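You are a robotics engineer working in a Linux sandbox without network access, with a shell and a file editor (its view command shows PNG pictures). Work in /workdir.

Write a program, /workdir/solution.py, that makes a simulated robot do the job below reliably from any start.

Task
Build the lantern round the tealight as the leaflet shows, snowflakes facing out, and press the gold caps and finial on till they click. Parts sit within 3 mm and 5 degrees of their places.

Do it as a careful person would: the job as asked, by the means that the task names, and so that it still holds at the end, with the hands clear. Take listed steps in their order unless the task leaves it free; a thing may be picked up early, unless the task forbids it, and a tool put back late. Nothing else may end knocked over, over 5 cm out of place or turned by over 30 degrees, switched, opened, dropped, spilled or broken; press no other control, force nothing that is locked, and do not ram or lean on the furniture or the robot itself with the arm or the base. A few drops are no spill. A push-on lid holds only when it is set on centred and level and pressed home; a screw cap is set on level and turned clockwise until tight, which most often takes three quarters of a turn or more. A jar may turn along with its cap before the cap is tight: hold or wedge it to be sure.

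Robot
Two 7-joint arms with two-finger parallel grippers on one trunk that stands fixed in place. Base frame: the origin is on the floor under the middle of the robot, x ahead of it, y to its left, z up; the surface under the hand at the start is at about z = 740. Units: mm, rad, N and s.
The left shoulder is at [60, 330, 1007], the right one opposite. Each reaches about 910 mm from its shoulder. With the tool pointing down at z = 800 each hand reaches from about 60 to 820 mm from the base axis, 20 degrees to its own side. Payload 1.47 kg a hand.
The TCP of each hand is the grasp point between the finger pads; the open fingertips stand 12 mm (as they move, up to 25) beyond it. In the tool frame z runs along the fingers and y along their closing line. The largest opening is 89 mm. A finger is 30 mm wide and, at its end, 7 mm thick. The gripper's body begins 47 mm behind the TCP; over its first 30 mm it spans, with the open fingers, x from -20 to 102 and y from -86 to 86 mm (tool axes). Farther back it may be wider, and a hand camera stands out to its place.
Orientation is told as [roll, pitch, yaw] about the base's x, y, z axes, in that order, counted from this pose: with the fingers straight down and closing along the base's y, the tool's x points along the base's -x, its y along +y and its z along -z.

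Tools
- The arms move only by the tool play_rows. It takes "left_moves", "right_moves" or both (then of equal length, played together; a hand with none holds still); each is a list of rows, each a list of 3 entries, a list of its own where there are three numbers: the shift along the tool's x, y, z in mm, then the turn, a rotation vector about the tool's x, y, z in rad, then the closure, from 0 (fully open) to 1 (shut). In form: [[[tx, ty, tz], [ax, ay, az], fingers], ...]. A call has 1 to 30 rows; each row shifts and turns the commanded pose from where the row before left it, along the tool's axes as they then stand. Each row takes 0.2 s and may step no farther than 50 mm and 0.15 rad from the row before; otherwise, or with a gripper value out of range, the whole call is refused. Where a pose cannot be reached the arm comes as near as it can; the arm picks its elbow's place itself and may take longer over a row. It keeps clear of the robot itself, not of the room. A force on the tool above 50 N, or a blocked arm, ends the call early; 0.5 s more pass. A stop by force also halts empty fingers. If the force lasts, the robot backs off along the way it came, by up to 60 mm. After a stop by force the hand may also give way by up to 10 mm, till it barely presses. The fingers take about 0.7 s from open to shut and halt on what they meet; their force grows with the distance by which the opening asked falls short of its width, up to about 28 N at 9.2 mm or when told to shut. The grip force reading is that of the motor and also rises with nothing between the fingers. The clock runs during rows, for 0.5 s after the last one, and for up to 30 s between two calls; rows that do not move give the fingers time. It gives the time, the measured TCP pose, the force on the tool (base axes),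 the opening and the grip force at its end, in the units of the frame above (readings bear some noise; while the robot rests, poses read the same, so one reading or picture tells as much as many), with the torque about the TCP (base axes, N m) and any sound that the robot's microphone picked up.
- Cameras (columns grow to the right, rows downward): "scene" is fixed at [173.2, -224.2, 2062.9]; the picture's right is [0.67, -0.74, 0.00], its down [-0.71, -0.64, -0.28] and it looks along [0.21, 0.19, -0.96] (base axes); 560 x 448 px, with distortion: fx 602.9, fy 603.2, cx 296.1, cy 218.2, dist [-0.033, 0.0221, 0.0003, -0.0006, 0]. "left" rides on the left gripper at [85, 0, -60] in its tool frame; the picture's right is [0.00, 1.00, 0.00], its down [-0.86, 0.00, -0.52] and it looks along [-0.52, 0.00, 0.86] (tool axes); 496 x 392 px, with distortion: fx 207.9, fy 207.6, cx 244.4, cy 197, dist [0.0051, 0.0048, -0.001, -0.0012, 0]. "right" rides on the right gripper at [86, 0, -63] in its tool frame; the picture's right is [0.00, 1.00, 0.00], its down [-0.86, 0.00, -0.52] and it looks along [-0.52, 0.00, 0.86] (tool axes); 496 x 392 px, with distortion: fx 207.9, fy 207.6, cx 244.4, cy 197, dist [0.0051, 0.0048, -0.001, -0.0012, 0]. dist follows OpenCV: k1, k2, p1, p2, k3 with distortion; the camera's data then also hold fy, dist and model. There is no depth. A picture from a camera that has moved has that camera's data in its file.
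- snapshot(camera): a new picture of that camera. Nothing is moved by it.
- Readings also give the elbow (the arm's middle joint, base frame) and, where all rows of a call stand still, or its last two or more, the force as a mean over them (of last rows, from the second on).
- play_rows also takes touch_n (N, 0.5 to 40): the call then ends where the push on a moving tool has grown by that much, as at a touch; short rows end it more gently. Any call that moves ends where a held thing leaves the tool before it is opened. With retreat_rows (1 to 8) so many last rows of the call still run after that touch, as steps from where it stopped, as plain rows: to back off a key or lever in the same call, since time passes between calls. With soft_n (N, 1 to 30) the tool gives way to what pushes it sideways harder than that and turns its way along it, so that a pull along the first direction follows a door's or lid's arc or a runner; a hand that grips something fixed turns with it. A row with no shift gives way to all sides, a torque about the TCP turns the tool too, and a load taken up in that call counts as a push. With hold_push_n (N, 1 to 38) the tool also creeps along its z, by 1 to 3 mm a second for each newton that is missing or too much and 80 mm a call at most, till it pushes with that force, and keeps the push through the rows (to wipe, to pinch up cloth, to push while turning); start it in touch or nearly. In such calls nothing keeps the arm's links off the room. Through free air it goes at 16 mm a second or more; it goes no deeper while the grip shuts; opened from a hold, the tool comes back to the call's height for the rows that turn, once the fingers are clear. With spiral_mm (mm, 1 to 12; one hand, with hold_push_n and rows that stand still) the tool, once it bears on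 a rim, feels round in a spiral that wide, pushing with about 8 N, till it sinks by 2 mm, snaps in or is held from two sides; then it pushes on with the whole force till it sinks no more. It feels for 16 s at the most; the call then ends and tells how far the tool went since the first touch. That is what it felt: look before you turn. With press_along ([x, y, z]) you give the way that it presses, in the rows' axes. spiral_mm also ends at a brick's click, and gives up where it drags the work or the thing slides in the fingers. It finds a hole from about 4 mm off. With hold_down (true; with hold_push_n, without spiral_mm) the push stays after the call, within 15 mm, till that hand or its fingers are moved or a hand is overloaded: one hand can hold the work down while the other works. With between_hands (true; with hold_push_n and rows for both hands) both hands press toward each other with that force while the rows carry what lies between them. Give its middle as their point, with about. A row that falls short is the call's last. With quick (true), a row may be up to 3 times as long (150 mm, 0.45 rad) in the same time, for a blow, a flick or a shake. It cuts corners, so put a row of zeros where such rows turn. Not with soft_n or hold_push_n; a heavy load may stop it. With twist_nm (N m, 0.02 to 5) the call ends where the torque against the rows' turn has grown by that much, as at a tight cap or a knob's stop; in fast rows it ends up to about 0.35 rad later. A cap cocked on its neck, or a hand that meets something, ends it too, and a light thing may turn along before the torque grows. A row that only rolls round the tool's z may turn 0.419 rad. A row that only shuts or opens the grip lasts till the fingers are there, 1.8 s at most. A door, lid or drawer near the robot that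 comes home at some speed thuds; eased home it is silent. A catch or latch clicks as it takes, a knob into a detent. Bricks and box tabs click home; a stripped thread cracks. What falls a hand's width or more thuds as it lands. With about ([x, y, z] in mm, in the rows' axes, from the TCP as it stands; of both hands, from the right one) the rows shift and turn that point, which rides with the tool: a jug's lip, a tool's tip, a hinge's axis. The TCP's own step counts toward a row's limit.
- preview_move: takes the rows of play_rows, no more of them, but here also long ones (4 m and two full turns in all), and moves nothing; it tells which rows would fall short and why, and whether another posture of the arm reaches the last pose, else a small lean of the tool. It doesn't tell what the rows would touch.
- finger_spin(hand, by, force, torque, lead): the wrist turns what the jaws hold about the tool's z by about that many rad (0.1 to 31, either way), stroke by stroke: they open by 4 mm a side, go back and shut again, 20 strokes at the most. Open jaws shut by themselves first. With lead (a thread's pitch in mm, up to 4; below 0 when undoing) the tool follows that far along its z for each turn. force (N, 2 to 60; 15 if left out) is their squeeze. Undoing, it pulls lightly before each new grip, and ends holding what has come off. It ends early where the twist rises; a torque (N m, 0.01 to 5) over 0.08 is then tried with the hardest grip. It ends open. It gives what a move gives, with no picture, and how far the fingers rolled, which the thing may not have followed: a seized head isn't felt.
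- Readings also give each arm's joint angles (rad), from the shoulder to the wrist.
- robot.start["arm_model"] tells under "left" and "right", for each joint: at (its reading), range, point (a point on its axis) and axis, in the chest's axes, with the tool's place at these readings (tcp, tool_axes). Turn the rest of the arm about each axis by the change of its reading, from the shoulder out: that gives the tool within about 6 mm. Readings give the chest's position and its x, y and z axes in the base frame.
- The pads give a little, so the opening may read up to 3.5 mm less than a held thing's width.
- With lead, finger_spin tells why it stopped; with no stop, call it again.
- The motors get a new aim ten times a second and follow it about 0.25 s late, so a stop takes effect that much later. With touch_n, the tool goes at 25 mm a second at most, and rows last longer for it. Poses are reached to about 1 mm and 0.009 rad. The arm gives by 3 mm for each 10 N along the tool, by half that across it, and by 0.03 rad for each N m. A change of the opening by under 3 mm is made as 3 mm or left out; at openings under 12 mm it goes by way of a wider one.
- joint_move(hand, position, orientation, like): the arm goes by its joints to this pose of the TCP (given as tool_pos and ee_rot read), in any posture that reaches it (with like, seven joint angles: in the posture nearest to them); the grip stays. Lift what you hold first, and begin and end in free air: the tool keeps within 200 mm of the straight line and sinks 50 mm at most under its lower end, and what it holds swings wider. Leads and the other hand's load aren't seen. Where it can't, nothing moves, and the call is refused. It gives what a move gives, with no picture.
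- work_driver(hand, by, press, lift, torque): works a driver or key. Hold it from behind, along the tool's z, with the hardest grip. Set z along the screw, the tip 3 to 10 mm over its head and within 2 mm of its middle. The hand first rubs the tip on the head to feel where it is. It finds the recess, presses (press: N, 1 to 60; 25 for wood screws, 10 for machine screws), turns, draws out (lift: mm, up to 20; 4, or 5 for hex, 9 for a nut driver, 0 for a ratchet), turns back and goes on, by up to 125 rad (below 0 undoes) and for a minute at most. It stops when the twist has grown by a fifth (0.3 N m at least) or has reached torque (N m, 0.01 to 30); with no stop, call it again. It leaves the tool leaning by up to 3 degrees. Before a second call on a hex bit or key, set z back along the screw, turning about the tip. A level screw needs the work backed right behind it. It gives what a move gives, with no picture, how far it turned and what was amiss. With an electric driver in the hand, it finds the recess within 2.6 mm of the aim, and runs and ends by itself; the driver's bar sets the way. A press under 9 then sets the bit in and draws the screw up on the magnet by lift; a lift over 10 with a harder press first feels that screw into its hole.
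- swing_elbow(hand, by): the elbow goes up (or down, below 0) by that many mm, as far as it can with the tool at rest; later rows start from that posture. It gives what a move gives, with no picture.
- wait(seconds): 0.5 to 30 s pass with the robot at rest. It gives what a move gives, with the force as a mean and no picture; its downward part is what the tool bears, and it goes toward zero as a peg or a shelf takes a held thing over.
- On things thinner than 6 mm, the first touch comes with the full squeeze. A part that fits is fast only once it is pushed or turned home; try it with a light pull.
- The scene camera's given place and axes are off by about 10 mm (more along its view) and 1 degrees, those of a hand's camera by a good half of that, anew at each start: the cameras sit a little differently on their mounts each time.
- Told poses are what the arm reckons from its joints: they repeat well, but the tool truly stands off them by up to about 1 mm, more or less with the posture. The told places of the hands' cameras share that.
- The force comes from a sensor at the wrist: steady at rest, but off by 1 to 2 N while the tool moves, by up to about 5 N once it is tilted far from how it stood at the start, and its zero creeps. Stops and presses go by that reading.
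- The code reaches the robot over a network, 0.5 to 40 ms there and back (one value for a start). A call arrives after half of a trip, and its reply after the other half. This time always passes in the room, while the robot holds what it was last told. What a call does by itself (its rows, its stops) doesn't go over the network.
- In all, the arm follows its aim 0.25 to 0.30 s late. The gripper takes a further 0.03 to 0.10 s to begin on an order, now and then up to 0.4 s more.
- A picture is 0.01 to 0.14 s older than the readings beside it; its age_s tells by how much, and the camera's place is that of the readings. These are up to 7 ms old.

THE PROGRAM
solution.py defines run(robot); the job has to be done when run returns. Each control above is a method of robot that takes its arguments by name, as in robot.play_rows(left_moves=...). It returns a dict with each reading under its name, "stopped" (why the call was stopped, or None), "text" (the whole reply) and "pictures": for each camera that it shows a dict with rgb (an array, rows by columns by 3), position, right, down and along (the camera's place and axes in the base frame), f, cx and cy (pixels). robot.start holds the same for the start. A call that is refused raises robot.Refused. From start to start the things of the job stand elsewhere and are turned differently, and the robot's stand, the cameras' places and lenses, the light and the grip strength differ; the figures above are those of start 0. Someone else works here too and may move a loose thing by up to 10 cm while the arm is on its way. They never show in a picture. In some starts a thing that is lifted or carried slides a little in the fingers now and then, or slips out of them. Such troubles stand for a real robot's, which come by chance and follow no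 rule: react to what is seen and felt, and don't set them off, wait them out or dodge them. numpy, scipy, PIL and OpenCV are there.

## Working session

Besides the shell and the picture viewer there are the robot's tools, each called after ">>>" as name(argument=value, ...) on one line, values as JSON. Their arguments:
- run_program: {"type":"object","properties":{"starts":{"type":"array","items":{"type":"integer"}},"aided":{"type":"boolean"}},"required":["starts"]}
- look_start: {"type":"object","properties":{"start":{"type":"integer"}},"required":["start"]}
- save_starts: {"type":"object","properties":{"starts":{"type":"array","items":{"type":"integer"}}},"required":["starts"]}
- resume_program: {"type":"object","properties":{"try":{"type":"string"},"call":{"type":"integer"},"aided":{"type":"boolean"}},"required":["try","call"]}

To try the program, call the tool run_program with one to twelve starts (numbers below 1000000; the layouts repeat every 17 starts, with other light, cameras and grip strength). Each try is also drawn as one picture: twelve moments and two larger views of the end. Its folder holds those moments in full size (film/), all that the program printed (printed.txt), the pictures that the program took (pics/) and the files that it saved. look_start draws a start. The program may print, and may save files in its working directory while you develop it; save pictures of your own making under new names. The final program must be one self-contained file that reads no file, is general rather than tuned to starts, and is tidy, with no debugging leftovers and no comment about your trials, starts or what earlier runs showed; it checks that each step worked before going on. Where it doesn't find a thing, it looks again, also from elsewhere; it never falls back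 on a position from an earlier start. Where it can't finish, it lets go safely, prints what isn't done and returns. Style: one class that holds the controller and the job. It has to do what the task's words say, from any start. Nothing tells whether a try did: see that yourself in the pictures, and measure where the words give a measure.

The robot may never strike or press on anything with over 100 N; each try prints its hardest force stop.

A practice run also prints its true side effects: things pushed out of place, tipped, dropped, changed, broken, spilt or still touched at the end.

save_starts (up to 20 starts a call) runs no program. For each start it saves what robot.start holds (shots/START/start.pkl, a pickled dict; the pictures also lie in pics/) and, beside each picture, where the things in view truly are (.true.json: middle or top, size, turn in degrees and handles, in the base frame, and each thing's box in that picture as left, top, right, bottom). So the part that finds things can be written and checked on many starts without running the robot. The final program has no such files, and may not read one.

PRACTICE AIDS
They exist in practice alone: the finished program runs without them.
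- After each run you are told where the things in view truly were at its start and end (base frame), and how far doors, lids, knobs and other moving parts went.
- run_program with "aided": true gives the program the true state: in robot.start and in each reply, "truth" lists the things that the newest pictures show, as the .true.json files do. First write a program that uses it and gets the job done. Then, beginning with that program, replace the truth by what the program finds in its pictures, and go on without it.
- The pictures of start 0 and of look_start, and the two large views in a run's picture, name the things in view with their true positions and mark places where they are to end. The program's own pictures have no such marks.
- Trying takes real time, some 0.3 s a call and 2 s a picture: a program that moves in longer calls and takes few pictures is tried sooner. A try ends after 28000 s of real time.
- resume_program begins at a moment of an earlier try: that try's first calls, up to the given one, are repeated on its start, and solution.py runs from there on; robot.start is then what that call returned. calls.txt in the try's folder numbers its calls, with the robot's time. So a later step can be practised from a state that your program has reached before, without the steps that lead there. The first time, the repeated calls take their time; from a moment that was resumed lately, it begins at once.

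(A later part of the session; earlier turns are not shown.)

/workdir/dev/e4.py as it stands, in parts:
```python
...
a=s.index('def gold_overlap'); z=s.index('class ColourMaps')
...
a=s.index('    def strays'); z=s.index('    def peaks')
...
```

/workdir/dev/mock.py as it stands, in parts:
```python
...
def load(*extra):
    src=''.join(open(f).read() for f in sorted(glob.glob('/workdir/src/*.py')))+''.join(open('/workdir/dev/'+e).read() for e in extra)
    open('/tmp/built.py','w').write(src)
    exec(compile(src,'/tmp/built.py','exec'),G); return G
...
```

>>> run_program(starts=[148,149,150,151,152,153,154,155,156,157,158,159])

```text
start 148: the program ran to its end; ended at 1269 s after 650 calls; force stops 0; side effects: none; picture: runs/054_start148/film.png
truly, at the start (base frame, mm): battery tealight middle [436.0, 44.0, 765.0], turned 67.0 degrees; grooved post middle [455.0, 280.0, 798.0], turned -90.0 degrees; snowflake panel middle [589.0, 255.0, 798.0], turned -90.0 degrees; grooved post middle [455.0, 225.0, 798.0], turned -90.0 degrees; snowflake panel middle [589.0, 140.0, 798.0], turned -90.0 degrees; grooved post middle [455.0, 170.0, 798.0], turned -90.0 degrees; snowflake panel middle [679.0, 255.0, 798.0], turned -90.0 degrees; grooved post middle [455.0, 115.0, 798.0], turned -90.0 degrees; snowflake panel middle [679.0, 140.0, 798.0], turned -90.0 degrees; crown frame middle [665.0, -179.0, 759.0], turned -26.0 degrees; lantern roof middle [655.0, -310.0, 774.0], turned -90.0 degrees; corner cap middle [514.0, 159.0, 756.0], turned -177.0 degrees; corner cap middle [500.0, -130.0, 756.0], turned -99.0 degrees; corner cap middle [525.0, -357.0, 756.0], turned 10.0 degrees; corner cap middle [445.0, -305.0, 756.0], turned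 -90.0 degrees; pointed finial middle [406.0, -270.0, 758.0], turned -53.0 degrees
truly, at the end (base frame, mm): grooved post middle [565.0, 27.0, 815.0], turned -90.0 degrees; grooved post middle [657.0, 27.0, 815.0], turned 0.0 degrees; snowflake panel middle [611.0, 27.0, 815.0], turned -180.0 degrees; crown frame middle [611.0, -19.0, 868.0], turned 0.0 degrees; lantern roof middle [612.0, -20.0, 891.0], turned -90.0 degrees; corner cap middle [657.0, -65.0, 879.0], turned 152.0 degrees; corner cap middle [657.0, 27.0, 879.0], turned -64.0 degrees; corner cap middle [565.0, -66.0, 879.0], turned 36.0 degrees; pointed finial middle [612.0, -20.0, 925.0], turned 44.0 degrees
The lantern is built.

start 149: the program ran to its end; ended at 1038 s after 538 calls; force stops 0; side effects: none; picture: runs/054_start149/film.png
truly, at the start (base frame, mm): battery tealight middle [493.0, -51.0, 765.0], turned -176.0 degrees; grooved post middle [505.0, 180.0, 798.0], turned -90.0 degrees; snowflake panel middle [639.0, 155.0, 798.0], turned -90.0 degrees; grooved post middle [505.0, 125.0, 798.0], turned -90.0 degrees; snowflake panel middle [639.0, 40.0, 798.0], turned -90.0 degrees; grooved post middle [505.0, 70.0, 798.0], turned -90.0 degrees; snowflake panel middle [729.0, 155.0, 798.0], turned -90.0 degrees; grooved post middle [505.0, 15.0, 798.0], turned -90.0 degrees; snowflake panel middle [729.0, 40.0, 798.0], turned -90.0 degrees; crown frame middle [705.0, -280.0, 759.0], turned -90.0 degrees; lantern roof middle [705.0, -410.0, 774.0], turned -90.0 degrees; corner cap middle [465.0, -452.0, 756.0], turned -151.0 degrees; corner cap middle [505.0, -357.0, 756.0], turned 46.0 degrees; corner cap middle [614.0, -339.0, 756.0], turned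 11.0 degrees; corner cap middle [495.0, -405.0, 756.0], turned -90.0 degrees; pointed finial middle [463.0, -296.0, 758.0], turned -178.0 degrees
truly, at the end (base frame, mm): grooved post middle [706.0, -73.0, 815.0], turned -180.0 degrees; grooved post middle [614.0, -74.0, 815.0], turned -90.0 degrees; snowflake panel middle [660.0, -73.0, 815.0], turned -180.0 degrees; grooved post middle [615.0, -165.0, 815.0], turned -90.0 degrees; snowflake panel middle [615.0, -120.0, 815.0], turned -90.0 degrees; crown frame middle [661.0, -119.0, 868.0], turned -90.0 degrees; lantern roof middle [661.0, -119.0, 891.0], turned -90.0 degrees; corner cap middle [614.0, -74.0, 879.0], turned -109.0 degrees; corner cap middle [707.0, -165.0, 879.0], turned 60.0 degrees; corner cap middle [706.0, -73.0, 879.0], turned 7.0 degrees; corner cap middle [615.0, -166.0, 879.0], turned -71.0 degrees; pointed finial middle [661.0, -119.0, 925.0], turned -150.0 degrees
The lantern is built.

start 150: the program ran to its end; ended at 1078 s after 539 calls; force stops 0; side effects: none; picture: runs/054_start150/film.png
truly, at the start (base frame, mm): battery tealight middle [401.0, 68.0, 765.0], turned -83.0 degrees; grooved post middle [355.0, 230.0, 798.0], turned -90.0 degrees; snowflake panel middle [489.0, 205.0, 798.0], turned -90.0 degrees; grooved post middle [355.0, 175.0, 798.0], turned -90.0 degrees; snowflake panel middle [489.0, 90.0, 798.0], turned -90.0 degrees; grooved post middle [355.0, 120.0, 798.0], turned -90.0 degrees; snowflake panel middle [579.0, 205.0, 798.0], turned -90.0 degrees; grooved post middle [355.0, 65.0, 798.0], turned -90.0 degrees; snowflake panel middle [579.0, 90.0, 798.0], turned -90.0 degrees; crown frame middle [527.0, -221.0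, 759.0], turned 112.0 degrees; lantern roof middle [555.0, -360.0, 774.0], turned -90.0 degrees; corner cap middle [397.0, -202.0, 756.0], turned 7.0 degrees; corner cap middle [320.0, -21.0, 756.0], turned 155.0 degrees; corner cap middle [309.0, -234.0, 756.0], turned 164.0 degrees; corner cap middle [345.0, -355.0, 756.0], turned -90.0 degrees; pointed finial middle [277.0, -334.0, 749.0], turned -165.0 degrees
truly, at the end (base frame, mm): grooved post middle [465.0, -117.0, 815.0], turned -88.0 degrees; grooved post middle [556.0, -24.0, 815.0], turned -91.0 degrees; snowflake panel middle [465.0, -71.0, 815.0], turned -89.0 degrees; grooved post middle [464.0, -25.0, 815.0], turned -91.0 degrees; snowflake panel middle [510.0, -24.0, 815.0], turned -180.0 degrees; crown frame middle [510.0, -70.0, 868.0], turned -180.0 degrees; lantern roof middle [510.0, -69.0, 891.0], turned 0.0 degrees; corner cap middle [557.0, -116.0, 879.0], turned 28.0 degrees; corner cap middle [465.0, -117.0, 879.0], turned 165.0 degrees; corner cap middle [556.0, -24.0, 879.0], turned -152.0 degrees; corner cap middle [464.0, -25.0, 879.0], turned -82.0 degrees; pointed finial middle [510.0, -69.0, 925.0], turned -149.0 degrees
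The lantern is built.

start 151: the program ran to its end; ended at 1103 s after 548 calls; force stops 1, the hardest at 50 N; side effects: none; picture: runs/054_start151/film.png
truly, at the start (base frame, mm): battery tealight middle [411.0, -34.0, 765.0], turned 75.0 degrees; grooved post middle [405.0, 180.0, 798.0], turned -90.0 degrees; snowflake panel middle [539.0, 155.0, 798.0], turned -90.0 degrees; grooved post middle [405.0, 125.0, 798.0], turned -90.0 degrees; snowflake panel middle [539.0, 40.0, 798.0], turned -90.0 degrees; grooved post middle [405.0, 70.0, 798.0], turned -90.0 degrees; snowflake panel middle [629.0, 155.0, 798.0], turned -90.0 degrees; grooved post middle [405.0, 15.0, 798.0], turned -90.0 degrees; snowflake panel middle [629.0, 40.0, 798.0], turned -90.0 degrees; crown frame middle [589.0, -266.0, 759.0], turned 89.0 degrees; lantern roof middle [605.0, -410.0, 774.0], turned -90.0 degrees; corner cap middle [333.0, -132.0, 748.0], turned -118.0 degrees; corner cap middle [492.0, -268.0, 756.0], turned 118.0 degrees; corner cap middle [354.0, -227.0, 756.0], turned -93.0 degrees; corner cap middle [395.0, -405.0, 756.0], turned -90.0 degrees; pointed finial middle [677.0, -387.0, 758.0], turned 47.0 degrees
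truly, at the end (base frame, mm): grooved post middle [608.0, -166.0, 815.0], turned -91.0 degrees; grooved post middle [516.0, -166.0, 815.0], turned -90.0 degrees; snowflake panel middle [516.0, -120.0, 815.0], turned -90.0 degrees; grooved post middle [515.0, -75.0, 815.0], turned -90.0 degrees; snowflake panel middle [563.0, -166.0, 815.0], turned 0.0 degrees; crown frame middle [562.0, -120.0, 868.0], turned 91.0 degrees; lantern roof middle [562.0, -120.0, 891.0], turned -179.0 degrees; corner cap middle [516.0, -167.0, 879.0], turned 47.0 degrees; corner cap middle [607.0, -74.0, 879.0], turned 135.0 degrees; corner cap middle [515.0, -75.0, 879.0], turned -65.0 degrees; corner cap middle [608.0, -166.0, 879.0], turned -61.0 degrees; pointed finial middle [562.0, -120.0, 925.0], turned -44.0 degrees
The lantern is built.

start 152: the program ran to its end; ended at 1038 s after 520 calls; force stops 0; side effects: none; picture: runs/054_start152/film.png
truly, at the start (base frame, mm): battery tealight middle [512.0, 81.0, 765.0], turned 149.0 degrees; grooved post middle [505.0, 330.0, 798.0], turned -90.0 degrees; snowflake panel middle [639.0, 305.0, 798.0], turned -90.0 degrees; grooved post middle [505.0, 275.0, 798.0], turned -90.0 degrees; snowflake panel middle [639.0, 190.0, 798.0], turned -90.0 degrees; grooved post middle [505.0, 220.0, 798.0], turned -90.0 degrees; snowflake panel middle [729.0, 305.0, 798.0], turned -90.0 degrees; grooved post middle [505.0, 165.0, 798.0], turned -90.0 degrees; snowflake panel middle [729.0, 190.0, 798.0], turned -90.0 degrees; crown frame middle [705.0, -130.0, 759.0], turned -90.0 degrees; lantern roof middle [705.0, -260.0, 774.0], turned -90.0 degrees; corner cap middle [559.0, -139.0, 756.0], turned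 175.0 degrees; corner cap middle [639.0, -293.0, 756.0], turned -180.0 degrees; corner cap middle [786.0, -182.0, 756.0], turned -87.0 degrees; corner cap middle [495.0, -255.0, 756.0], turned -90.0 degrees; pointed finial middle [466.0, 17.0, 758.0], turned -16.0 degrees
truly, at the end (base frame, mm): grooved post middle [707.0, 76.0, 815.0], turned 178.0 degrees; snowflake panel middle [616.0, 31.0, 815.0], turned -90.0 degrees; grooved post middle [616.0, -16.0, 815.0], turned -90.0 degrees; grooved post middle [615.0, 76.0, 815.0], turned -89.0 degrees; snowflake panel middle [662.0, 77.0, 815.0], turned 180.0 degrees; crown frame middle [662.0, 30.0, 868.0], turned -90.0 degrees; lantern roof middle [663.0, 29.0, 891.0], turned -90.0 degrees; corner cap middle [708.0, 76.0, 879.0], turned -178.0 degrees; corner cap middle [616.0, 76.0, 879.0], turned -148.0 degrees; corner cap middle [615.0, -16.0, 879.0], turned -68.0 degrees; corner cap middle [707.0, -16.0, 879.0], turned -78.0 degrees; pointed finial middle [663.0, 29.0, 925.0], turned 59.0 degrees
The lantern is built.

start 153: the program ran to its end; ended at 1059 s after 548 calls; force stops 0; side effects: none; picture: runs/054_start153/film.png
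truly, at the start (base frame, mm): battery tealight middle [392.0, -3.0, 765.0], turned -79.0 degrees; grooved post middle [405.0, 280.0, 798.0], turned -90.0 degrees; snowflake panel middle [539.0, 255.0, 798.0], turned -90.0 degrees; grooved post middle [405.0, 225.0, 798.0], turned -90.0 degrees; snowflake panel middle [539.0, 140.0, 798.0], turned -90.0 degrees; grooved post middle [405.0, 170.0, 798.0], turned -90.0 degrees; snowflake panel middle [629.0, 255.0, 798.0], turned -90.0 degrees; grooved post middle [405.0, 115.0, 798.0], turned -90.0 degrees; snowflake panel middle [629.0, 140.0, 798.0], turned -90.0 degrees; crown frame middle [605.0, -180.0, 759.0], turned -90.0 degrees; lantern roof middle [605.0, -310.0, 774.0], turned -90.0 degrees; corner cap middle [409.0, -353.0, 756.0], turned 128.0 degrees; corner cap middle [698.0, -123.0, 748.0], turned -25.0 degrees; corner cap middle [341.0, -117.0, 748.0], turned -80.0 degrees; corner cap middle [395.0, -305.0, 756.0], turned -90.0 degrees; pointed finial middle [451.0, -303.0, 758.0], turned 38.0 degrees
truly, at the end (base frame, mm): grooved post middle [475.0, 27.0, 815.0], turned -90.0 degrees; snowflake panel middle [522.0, 27.0, 815.0], turned 180.0 degrees; crown frame middle [521.0, -19.0, 868.0], turned -90.0 degrees; corner cap middle [475.0, 27.0, 879.0], turned 43.0 degrees
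The lantern is built.

start 154: the program ran to its end; ended at 1297 s after 654 calls; force stops 0; side effects: none; picture: runs/054_start154/film.png
truly, at the start (base frame, mm): battery tealight middle [545.0, -97.0, 765.0], turned 72.0 degrees; grooved post middle [555.0, 130.0, 798.0], turned -90.0 degrees; snowflake panel middle [689.0, 105.0, 798.0], turned -90.0 degrees; grooved post middle [555.0, 75.0, 798.0], turned -90.0 degrees; snowflake panel middle [689.0, -10.0, 798.0], turned -90.0 degrees; grooved post middle [555.0, 20.0, 798.0], turned -90.0 degrees; snowflake panel middle [779.0, 105.0, 798.0], turned -90.0 degrees; grooved post middle [555.0, -35.0, 798.0], turned -90.0 degrees; snowflake panel middle [779.0, -10.0, 798.0], turned -90.0 degrees; crown frame middle [755.0, -330.0, 759.0], turned -90.0 degrees; lantern roof middle [755.0, -460.0, 774.0], turned -90.0 degrees; corner cap middle [689.0, -493.0, 756.0], turned 81.0 degrees; corner cap middle [605.0, -477.0, 756.0], turned -43.0 degrees; corner cap middle [550.0, -346.0, 756.0], turned 66.0 degrees; corner cap middle [545.0, -455.0, 756.0], turned -90.0 degrees; pointed finial middle [648.0, -254.0, 758.0], turned 160.0 degrees
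truly, at the end (base frame, mm): grooved post middle [630.0, -122.0, 815.0], turned -93.0 degrees; grooved post middle [717.0, -219.0, 815.0], turned -93.0 degrees; snowflake panel middle [672.0, -217.0, 815.0], turned 177.0 degrees; grooved post middle [625.0, -214.0, 815.0], turned -93.0 degrees; snowflake panel middle [628.0, -169.0, 815.0], turned -93.0 degrees; crown frame middle [674.0, -171.0, 868.0], turned -93.0 degrees; lantern roof middle [674.0, -170.0, 891.0], turned -93.0 degrees; corner cap middle [722.0, -127.0, 879.0], turned 112.0 degrees; corner cap middle [717.0, -219.0, 879.0], turned -16.0 degrees; corner cap middle [625.0, -214.0, 879.0], turned 82.0 degrees; corner cap middle [630.0, -122.0, 879.0], turned -57.0 degrees; pointed finial middle [674.0, -170.0, 925.0], turned 155.0 degrees
The lantern is built.

start 155: the program ran to its end; ended at 1078 s after 566 calls; force stops 0; side effects: none; picture: runs/054_start155/film.png
truly, at the start (base frame, mm): battery tealight middle [489.0, 15.0, 765.0], turned 104.0 degrees; grooved post middle [405.0, 180.0, 798.0], turned -90.0 degrees; snowflake panel middle [539.0, 155.0, 798.0], turned -90.0 degrees; grooved post middle [405.0, 125.0, 798.0], turned -90.0 degrees; snowflake panel middle [539.0, 40.0, 798.0], turned -90.0 degrees; grooved post middle [405.0, 70.0, 798.0], turned -90.0 degrees; snowflake panel middle [629.0, 155.0, 798.0], turned -90.0 degrees; grooved post middle [405.0, 15.0, 798.0], turned -90.0 degrees; snowflake panel middle [629.0, 40.0, 798.0], turned -90.0 degrees; crown frame middle [605.0, -280.0, 759.0], turned -90.0 degrees; lantern roof middle [605.0, -410.0, 774.0], turned -90.0 degrees; corner cap middle [334.0, 51.0, 748.0], turned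 -92.0 degrees; corner cap middle [461.0, -342.0, 756.0], turned 28.0 degrees; corner cap middle [355.0, -448.0, 756.0], turned -59.0 degrees; corner cap middle [395.0, -405.0, 756.0], turned -90.0 degrees; pointed finial middle [721.0, -345.0, 749.0], turned 26.0 degrees
truly, at the end (base frame, mm): grooved post middle [514.0, -165.0, 815.0], turned 180.0 degrees; grooved post middle [605.0, -72.0, 815.0], turned -91.0 degrees; grooved post middle [513.0, -73.0, 815.0], turned -90.0 degrees; snowflake panel middle [513.0, -119.0, 815.0], turned -89.0 degrees; snowflake panel middle [559.0, -72.0, 815.0], turned -180.0 degrees; crown frame middle [559.0, -118.0, 868.0], turned -90.0 degrees; lantern roof middle [559.0, -118.0, 891.0], turned -90.0 degrees; corner cap middle [513.0, -165.0, 879.0], turned 119.0 degrees; corner cap middle [605.0, -73.0, 879.0], turned 64.0 degrees; corner cap middle [513.0, -73.0, 879.0], turned -5.0 degrees; corner cap middle [605.0, -165.0, 879.0], turned -120.0 degrees; pointed finial middle [559.0, -118.0, 925.0], turned -27.0 degrees
The lantern is built.

start 156: the program ran to its end; ended at 1282 s after 645 calls; force stops 0; side effects: none; picture: runs/054_start156/film.png
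truly, at the start (base frame, mm): battery tealight middle [358.0, -98.0, 765.0], turned -105.0 degrees; grooved post middle [355.0, 180.0, 798.0], turned -90.0 degrees; snowflake panel middle [489.0, 155.0, 798.0], turned -90.0 degrees; grooved post middle [355.0, 125.0, 798.0], turned -90.0 degrees; snowflake panel middle [489.0, 40.0, 798.0], turned -90.0 degrees; grooved post middle [355.0, 70.0, 798.0], turned -90.0 degrees; snowflake panel middle [579.0, 155.0, 798.0], turned -90.0 degrees; grooved post middle [355.0, 15.0, 798.0], turned -90.0 degrees; snowflake panel middle [579.0, 40.0, 798.0], turned -90.0 degrees; crown frame middle [538.0, -285.0, 759.0], turned -174.0 degrees; lantern roof middle [555.0, -410.0, 774.0], turned -90.0 degrees; corner cap middle [320.0, 21.0, 756.0], turned 150.0 degrees; corner cap middle [427.0, -270.0, 756.0], turned -11.0 degrees; corner cap middle [319.0, -334.0, 756.0], turned 103.0 degrees; corner cap middle [345.0, -405.0, 756.0], turned -90.0 degrees; pointed finial middle [601.0, -49.0, 758.0], turned -165.0 degrees
truly, at the end (base frame, mm): grooved post middle [433.0, -73.0, 815.0], turned -90.0 degrees; grooved post middle [434.0, -165.0, 815.0], turned -91.0 degrees; snowflake panel middle [434.0, -120.0, 815.0], turned -89.0 degrees; snowflake panel middle [479.0, -165.0, 815.0], turned 1.0 degrees; crown frame middle [479.0, -118.0, 868.0], turned 91.0 degrees; lantern roof middle [480.0, -118.0, 891.0], turned -89.0 degrees; corner cap middle [525.0, -164.0, 879.0], turned 100.0 degrees; corner cap middle [524.0, -72.0, 879.0], turned 9.0 degrees; corner cap middle [433.0, -165.0, 879.0], turned 120.0 degrees; corner cap middle [432.0, -73.0, 879.0], turned -44.0 degrees; pointed finial middle [480.0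, -118.0, 925.0], turned 9.0 degrees
The lantern is built.

start 157: the program ran to its end; ended at 981 s after 536 calls; force stops 0; side effects: none; picture: runs/054_start157/film.png
truly, at the start (base frame, mm): battery tealight middle [439.0, -152.0, 765.0], turned -138.0 degrees; grooved post middle [455.0, 180.0, 798.0], turned -90.0 degrees; snowflake panel middle [589.0, 155.0, 798.0], turned -90.0 degrees; grooved post middle [455.0, 125.0, 798.0], turned -90.0 degrees; snowflake panel middle [589.0, 40.0, 798.0], turned -90.0 degrees; grooved post middle [455.0, 70.0, 798.0], turned -90.0 degrees; snowflake panel middle [679.0, 155.0, 798.0], turned -90.0 degrees; grooved post middle [455.0, 15.0, 798.0], turned -90.0 degrees; snowflake panel middle [679.0, 40.0, 798.0], turned -90.0 degrees; crown frame middle [655.0, -280.0, 759.0], turned -90.0 degrees; lantern roof middle [655.0, -410.0, 774.0], turned -90.0 degrees; corner cap middle [407.0, -415.0, 756.0], turned 123.0 degrees; corner cap middle [511.0, -194.0, 756.0], turned -61.0 degrees; corner cap middle [727.0, -395.0, 756.0], turned -1.0 degrees; corner cap middle [445.0, -405.0, 756.0], turned -90.0 degrees; pointed finial middle [498.0, -473.0, 750.0], turned -164.0 degrees
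truly, at the end (base frame, mm): grooved post middle [563.0, -163.0, 815.0], turned -92.0 degrees; snowflake panel middle [611.0, -73.0, 815.0], turned 178.0 degrees; grooved post middle [657.0, -74.0, 815.0], turned -91.0 degrees; snowflake panel middle [656.0, -120.0, 815.0], turned 88.0 degrees; grooved post middle [655.0, -166.0, 815.0], turned -92.0 degrees; snowflake panel middle [610.0, -165.0, 815.0], turned -1.0 degrees; grooved post middle [566.0, -71.0, 815.0], turned -91.0 degrees; snowflake panel middle [564.0, -117.0, 815.0], turned -92.0 degrees; crown frame middle [610.0, -118.0, 868.0], turned -92.0 degrees; lantern roof middle [610.0, -119.0, 891.0], turned -92.0 degrees; corner cap middle [566.0, -71.0, 879.0], turned 160.0 degrees; corner cap middle [563.0, -163.0, 879.0], turned -52.0 degrees; corner cap middle [657.0, -74.0, 879.0], turned 29.0 degrees; corner cap middle [655.0, -166.0, 879.0], turned -67.0 degrees; pointed finial middle [610.0, -119.0, 925.0], turned 57.0 degrees
The lantern is built.

start 158: the program ran to its end; ended at 1035 s after 537 calls; force stops 0; side effects: none; picture: runs/054_start158/film.png
truly, at the start (base frame, mm): battery tealight middle [385.0, -112.0, 765.0], turned 111.0 degrees; grooved post middle [405.0, 230.0, 798.0], turned -90.0 degrees; snowflake panel middle [539.0, 205.0, 798.0], turned -90.0 degrees; grooved post middle [405.0, 175.0, 798.0], turned -90.0 degrees; snowflake panel middle [539.0, 90.0, 798.0], turned -90.0 degrees; grooved post middle [405.0, 120.0, 798.0], turned -90.0 degrees; snowflake panel middle [629.0, 205.0, 798.0], turned -90.0 degrees; grooved post middle [405.0, 65.0, 798.0], turned -90.0 degrees; snowflake panel middle [629.0, 90.0, 798.0],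 turned -90.0 degrees; crown frame middle [638.0, -211.0, 756.0], turned 95.0 degrees; lantern roof middle [605.0, -360.0, 774.0], turned -90.0 degrees; corner cap middle [435.0, -155.0, 756.0], turned 110.0 degrees; corner cap middle [420.0, -274.0, 756.0], turned 127.0 degrees; corner cap middle [361.0, -384.0, 756.0], turned 0.0 degrees; corner cap middle [395.0, -355.0, 756.0], turned -90.0 degrees; pointed finial middle [489.0, -235.0, 758.0], turned -27.0 degrees
truly, at the end (base frame, mm): grooved post middle [606.0, -117.0, 815.0], turned -90.0 degrees; snowflake panel middle [561.0, -24.0, 815.0], turned 179.0 degrees; grooved post middle [515.0, -115.0, 815.0], turned -93.0 degrees; snowflake panel middle [607.0, -70.0, 815.0], turned 89.0 degrees; grooved post middle [608.0, -25.0, 815.0], turned -93.0 degrees; snowflake panel middle [516.0, -69.0, 815.0], turned -91.0 degrees; grooved post middle [516.0, -23.0, 815.0], turned -91.0 degrees; snowflake panel middle [561.0, -117.0, 815.0], turned -1.0 degrees; crown frame middle [562.0, -70.0, 868.0], turned 89.0 degrees; lantern roof middle [562.0, -70.0, 891.0], turned -1.0 degrees; corner cap middle [608.0, -25.0, 879.0], turned 139.0 degrees; corner cap middle [606.0, -117.0, 879.0], turned 152.0 degrees; corner cap middle [514.0, -115.0, 879.0], turned 29.0 degrees; corner cap middle [516.0, -23.0, 879.0], turned -47.0 degrees; pointed finial middle [562.0, -70.0, 925.0], turned 89.0 degrees
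The lantern is built.

start 159: the program ran to its end; ended at 987 s after 517 calls; force stops 0; side effects: none; picture: runs/054_start159/film.png
truly, at the start (base frame, mm): battery tealight middle [443.0, -52.0, 765.0], turned 88.0 degrees; grooved post middle [455.0, 230.0, 798.0], turned -90.0 degrees; snowflake panel middle [589.0, 205.0, 798.0], turned -90.0 degrees; grooved post middle [455.0, 175.0, 798.0], turned -90.0 degrees; snowflake panel middle [589.0, 90.0, 798.0], turned -90.0 degrees; grooved post middle [455.0, 120.0, 798.0], turned -90.0 degrees; snowflake panel middle [679.0, 205.0, 798.0], turned -90.0 degrees; grooved post middle [455.0, 65.0, 798.0], turned -90.0 degrees; snowflake panel middle [679.0, 90.0, 798.0], turned -90.0 degrees; crown frame middle [684.0, -214.0, 758.0], turned -13.0 degrees; lantern roof middle [655.0, -360.0, 774.0], turned -90.0 degrees; corner cap middle [385.0, -299.0, 748.0], turned 78.0 degrees; corner cap middle [720.0, -396.0, 756.0], turned -106.0 degrees; corner cap middle [513.0, -333.0, 756.0], turned -20.0 degrees; corner cap middle [445.0, -355.0, 756.0], turned -90.0 degrees; pointed finial middle [410.0, -98.0, 758.0], turned 110.0 degrees
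truly, at the end (base frame, mm): grooved post middle [656.0, -115.0, 815.0], turned -90.0 degrees; snowflake panel middle [610.0, -24.0, 815.0], turned -180.0 degrees; grooved post middle [565.0, -24.0, 815.0], turned -90.0 degrees; snowflake panel middle [565.0, -69.0, 815.0], turned -90.0 degrees; grooved post middle [565.0, -116.0, 815.0], turned -90.0 degrees; crown frame middle [611.0, -69.0, 868.0], turned 0.0 degrees; lantern roof middle [611.0, -69.0, 891.0], turned -90.0 degrees; corner cap middle [565.0, -116.0, 879.0], turned 103.0 degrees; corner cap middle [657.0, -24.0, 879.0], turned -81.0 degrees; corner cap middle [657.0, -116.0, 879.0], turned -2.0 degrees; corner cap middle [565.0, -24.0, 879.0], turned -45.0 degrees; pointed finial middle [611.0, -69.0, 925.0], turned 98.0 degrees
The lantern is built.
```

```bash
cd /workdir; ls runs/054_start151 runs/054_start151/pics | head -20; grep -v "play_rows$\|snapshot$" runs/054_start151/calls.txt | head -30; python3 - <<'E'
import glob,os,cv2,numpy as np
def crop(im): return cv2.resize(im[10:330,88:408],(213,213),interpolation=cv2.INTER_AREA)
tiles=[]
for s in range(148,160):
    fs=sorted([f for f in glob.glob(f'runs/054_start{s}/pics/*.png') if 'scene' not in f], key=lambda f:int(os.path.basename(f).split('_')[0]))[-3:]
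    t=np.hstack([crop(cv2.imread(f)) for f in fs]); t=(255*(t/255.)**0.75).astype(np.uint8); cv2.putText(t,str(s),(4,16),0,0.6,(0,0,255),2); tiles.append(t)
cv2.imwrite('pics/a.png',np.vstack([np.hstack(tiles[i:i+2]) for i in range(0,12,2)]))
E
```

```text
runs/054_start151:
calls.txt
film
film.png
pics
printed.txt
solution.py

runs/054_start151/pics:
000_left.json
000_left.png
000_right.json
000_right.png
000_scene.json
000_scene.png
005_right.json
005_right.png
008_right.json
008_right.png
011_right.json
2 6.9 s swing_elbow
35 70.5 s swing_elbow
50 113.3 s swing_elbow
99 232.6 s swing_elbow
271 575.3 s swing_elbow
285 606.2 s swing_elbow
534 1075.3 s swing_elbow
```

View /workdir/pics/a.png

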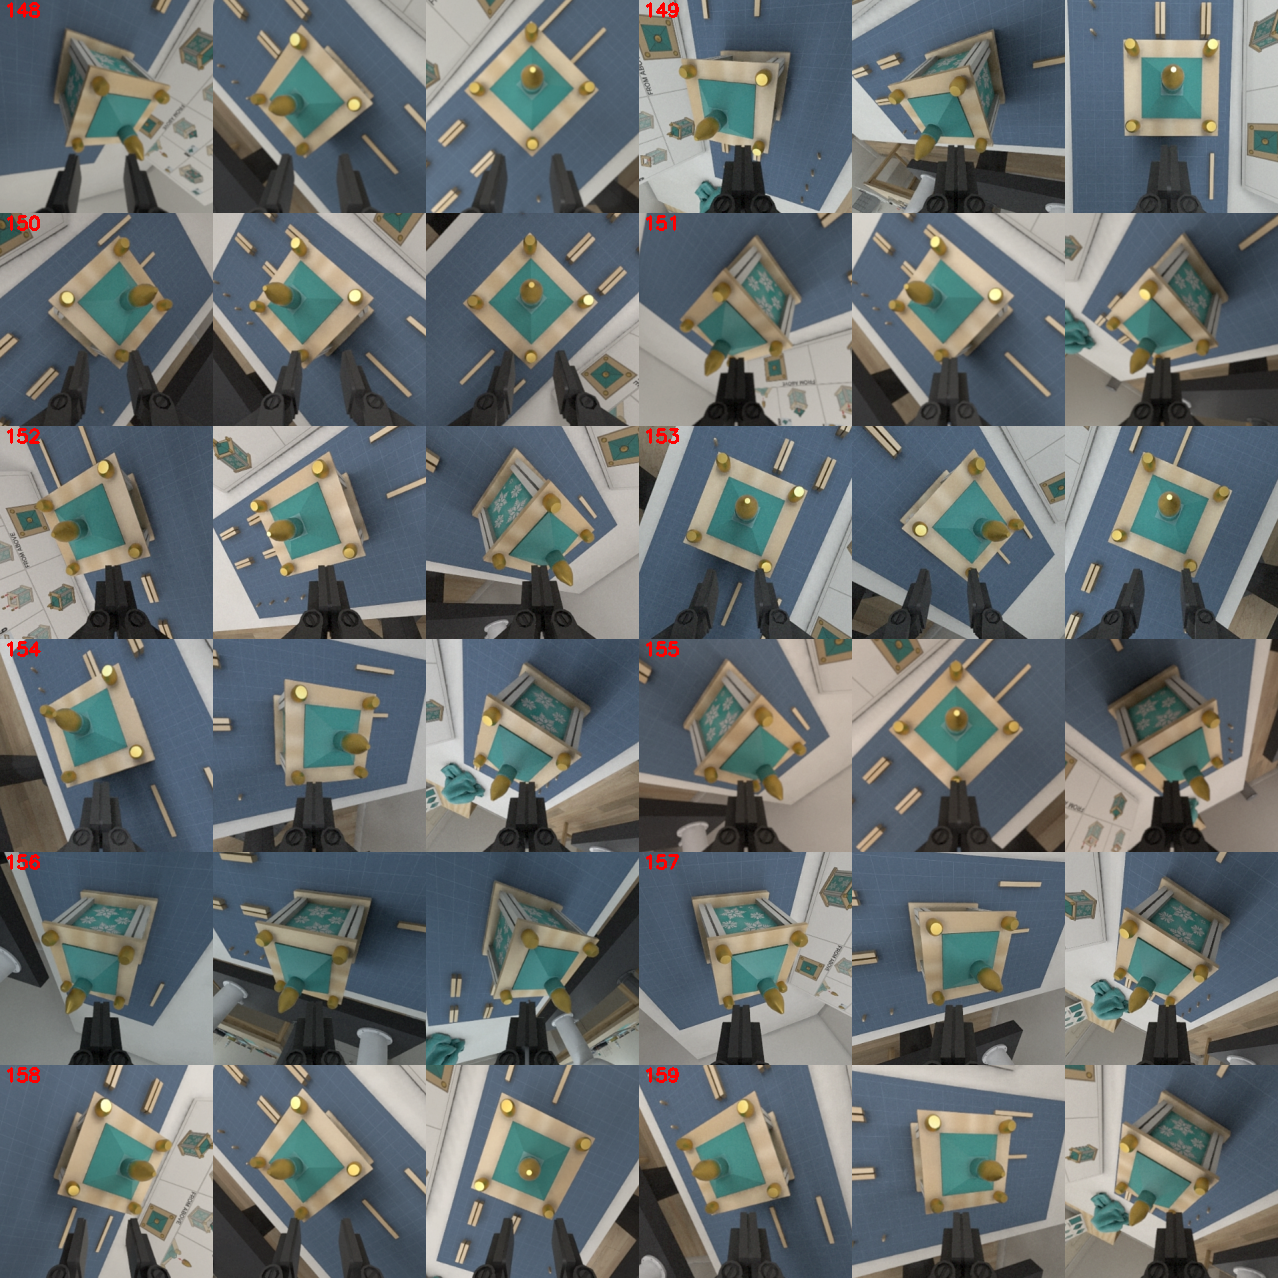

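```bash
cd /workdir; cat runs/054_start151/pics/011_right.json | cut -c1-500; python3 - <<'E'
import glob,os,cv2,json,numpy as np
def crop(im): return cv2.resize(im[10:330,88:408],(320,320),interpolation=cv2.INTER_AREA)
tiles=[]
for s in range(148,160):
    fs=sorted([f for f in glob.glob(f'runs/054_start{s}/pics/*.png') if 'scene' not in f], key=lambda f:int(os.path.basename(f).split('_')[0]))
    # the overhead looks at the posts come right after the panels: camera high, close to the lantern, many greys
    best=[]
    for f in fs:
        j=json.load(open(f[:-4]+'.json')); n=int(os.path.basename(f).split('_')[0])
        best.append((n,f,np.array(j['position']),np.array(j['along'])))
    run=[i for i in range(len(best)-3) if all(940<best[i+k][2][2]<1010 for k in range(4)) and 200<best[i][0]<420 and best[i+3][0]-best[i][0]<30]
    i=run[0] if run else 0
    cand=[b for b in best[max(0,i-3):i+1]]
    f=min(cand,key=lambda b:b[3][2]-b[2][2]/1000)[1]
    t=(255*(crop(cv2.imread(f))/255.)**0.75).astype(np.uint8); cv2.putText(t,f'{s} {os.path.basename(f)}',(4,16),0,0.5,(0,0,255),2); tiles.append(t)
cv2.imwrite('pics/a.png',np.vstack([np.hstack(tiles[i:i+4]) for i in range(0,12,4)]))
E
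```

```text
{"position": [599.9, -236.8, 1149.8], "right": [-1.0, 0.0007, 0.0027], "down": [0.002, 0.8549, 0.5187], "along": [-0.0019, 0.5187, -0.8549], "f": 207.9, "cx": 244.4, "cy": 197.0, "fy": 207.6, "dist": [0.0051, 0.0048, -0.001, -0.0012, 0], "model": "radial", "age_s": 0.046}
```

View /workdir/pics/a.png

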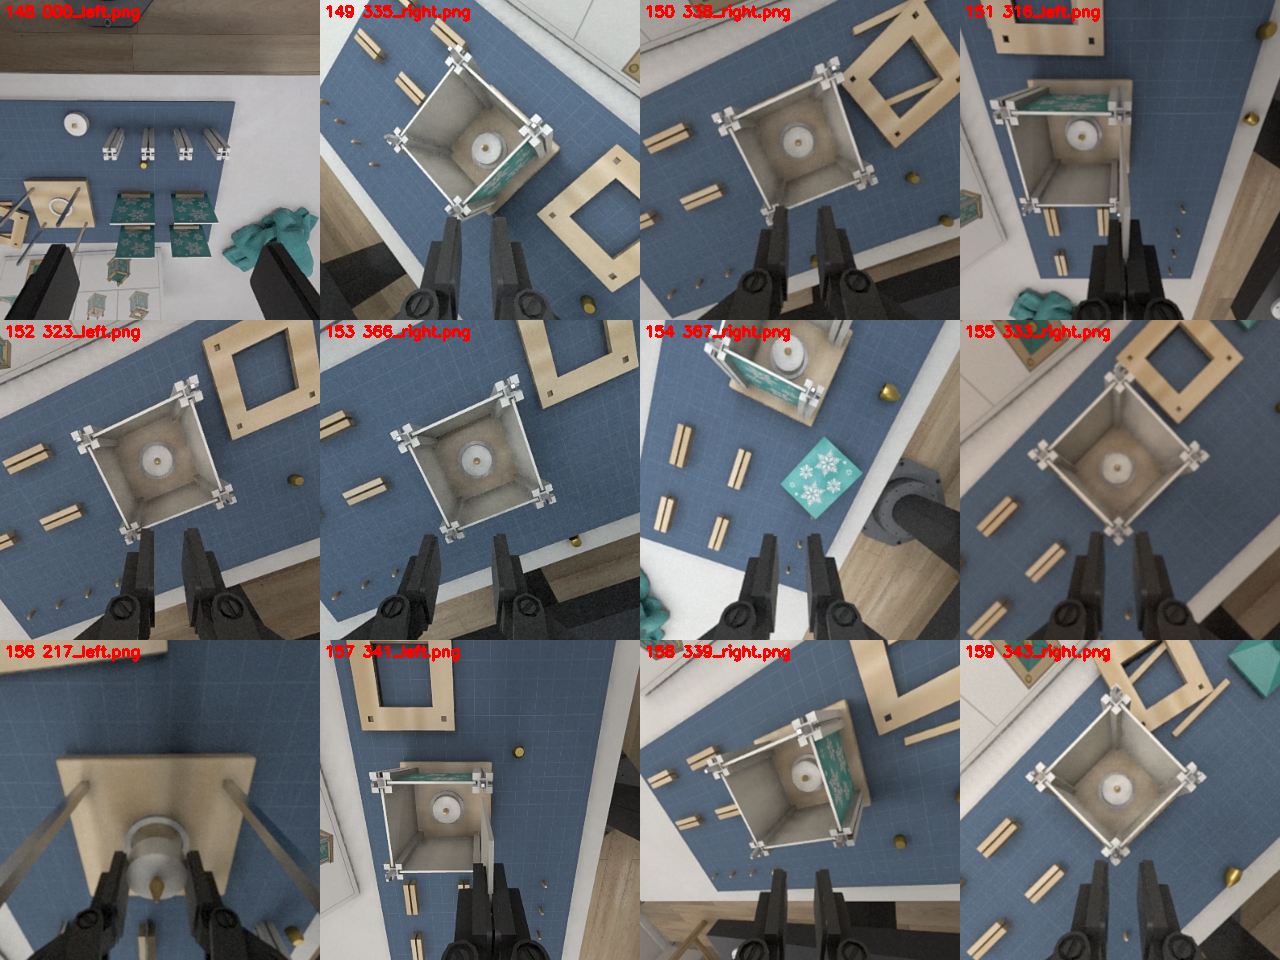

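```bash
cd /workdir; python3 - <<'E'
import glob,os,cv2,json,numpy as np
L=[l.split() for l in open('runs/054_start151/calls.txt')]
t=0; out=[]
for l in L:
    d=float(l[1])-t; t=float(l[1]); n=int(l[0])
    out.append((f'[{n}]' if l[3]=='snapshot' else f'{d:.1f}'))
print(' '.join(out[340:]))
def sheet(s,a,b,cols=10,size=128):
    fs=sorted([f for f in glob.glob(f'runs/054_start{s}/pics/*.png') if 'scene' not in f], key=lambda f:int(os.path.basename(f).split('_')[0]))
    T=[]
    for f in fs:
        n=int(os.path.basename(f).split('_')[0])
        if a<=n<=b:
            t=cv2.resize(cv2.imread(f)[10:370,68:428],(size,size),interpolation=cv2.INTER_AREA); t=(255*(t/255.)**0.75).astype(np.uint8)
            cv2.putText(t,f'{s}:{n}',(2,11),0,0.4,(0,0,255),1); T.append(t)
    T+=[T[0]*0]*(-len(T)%cols)
    return np.vstack([np.hstack(T[i:i+cols]) for i in range(0,len(T),cols)])
cv2.imwrite('pics/a.png',sheet(148,100,470))
cv2.imwrite('pics/b.png',sheet(156,100,470))
E
```

```text
[341] 3.5 [343] 10.1 2.7 [346] 2.9 [348] 1.5 2.8 3.7 [352] 1.1 1.9 0.8 2.6 1.6 1.6 1.6 1.2 2.8 1.3 1.5 2.3 1.6 1.6 1.6 1.2 7.5 5.3 [371] 2.9 [373] 0.9 1.4 2.8 3.7 [378] 1.2 1.8 0.8 2.8 1.8 1.6 1.6 1.2 2.8 1.5 1.5 0.8 0.8 2.1 1.6 1.6 1.6 1.2 9.1 1.2 5.4 [400] 2.8 [402] 1.2 2.8 3.1 [406] 4.2 1.8 0.8 0.8 2.9 1.6 1.6 1.6 1.2 2.8 1.4 1.4 2.1 1.6 1.8 1.6 1.4 4.6 2.8 [426] 2.8 [428] 0.8 1.2 2.9 5.9 [433] 1.2 1.8 2.6 1.6 1.6 1.6 1.2 2.8 1.1 6.3 3.5 2.1 1.6 1.6 1.6 1.4 3.9 [451] 3.4 [453] 3.4 [455] 2.5 3.7 [458] 2.9 [460] 1.3 2.6 2.4 1.0 1.8 [466] 3.2 [468] 3.4 [470] 4.0 [472] 2.5 2.4 [475] 2.8 [477] 1.2 1.9 1.0 2.2 2.8 3.3 [484] 3.5 [486] 3.5 [488] 3.3 [490] 2.7 2.3 [493] 2.9 [495] 1.3 2.6 3.9 [499] 1.4 1.8 0.8 2.4 1.5 1.2 2.8 2.1 [508] 3.9 [510] 4.7 [512] 2.8 4.7 [515] 2.9 [517] 0.9 1.4 2.8 5.1 [522] 1.2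 2.0 0.8 0.8 2.6 1.6 1.6 1.6 1.2 2.8 1.6 1.1 4.5 0.8 2.2 1.6 1.6 1.6 1.4 2.3 [543] 4.7 [545] 3.3 [547] 3.4
```

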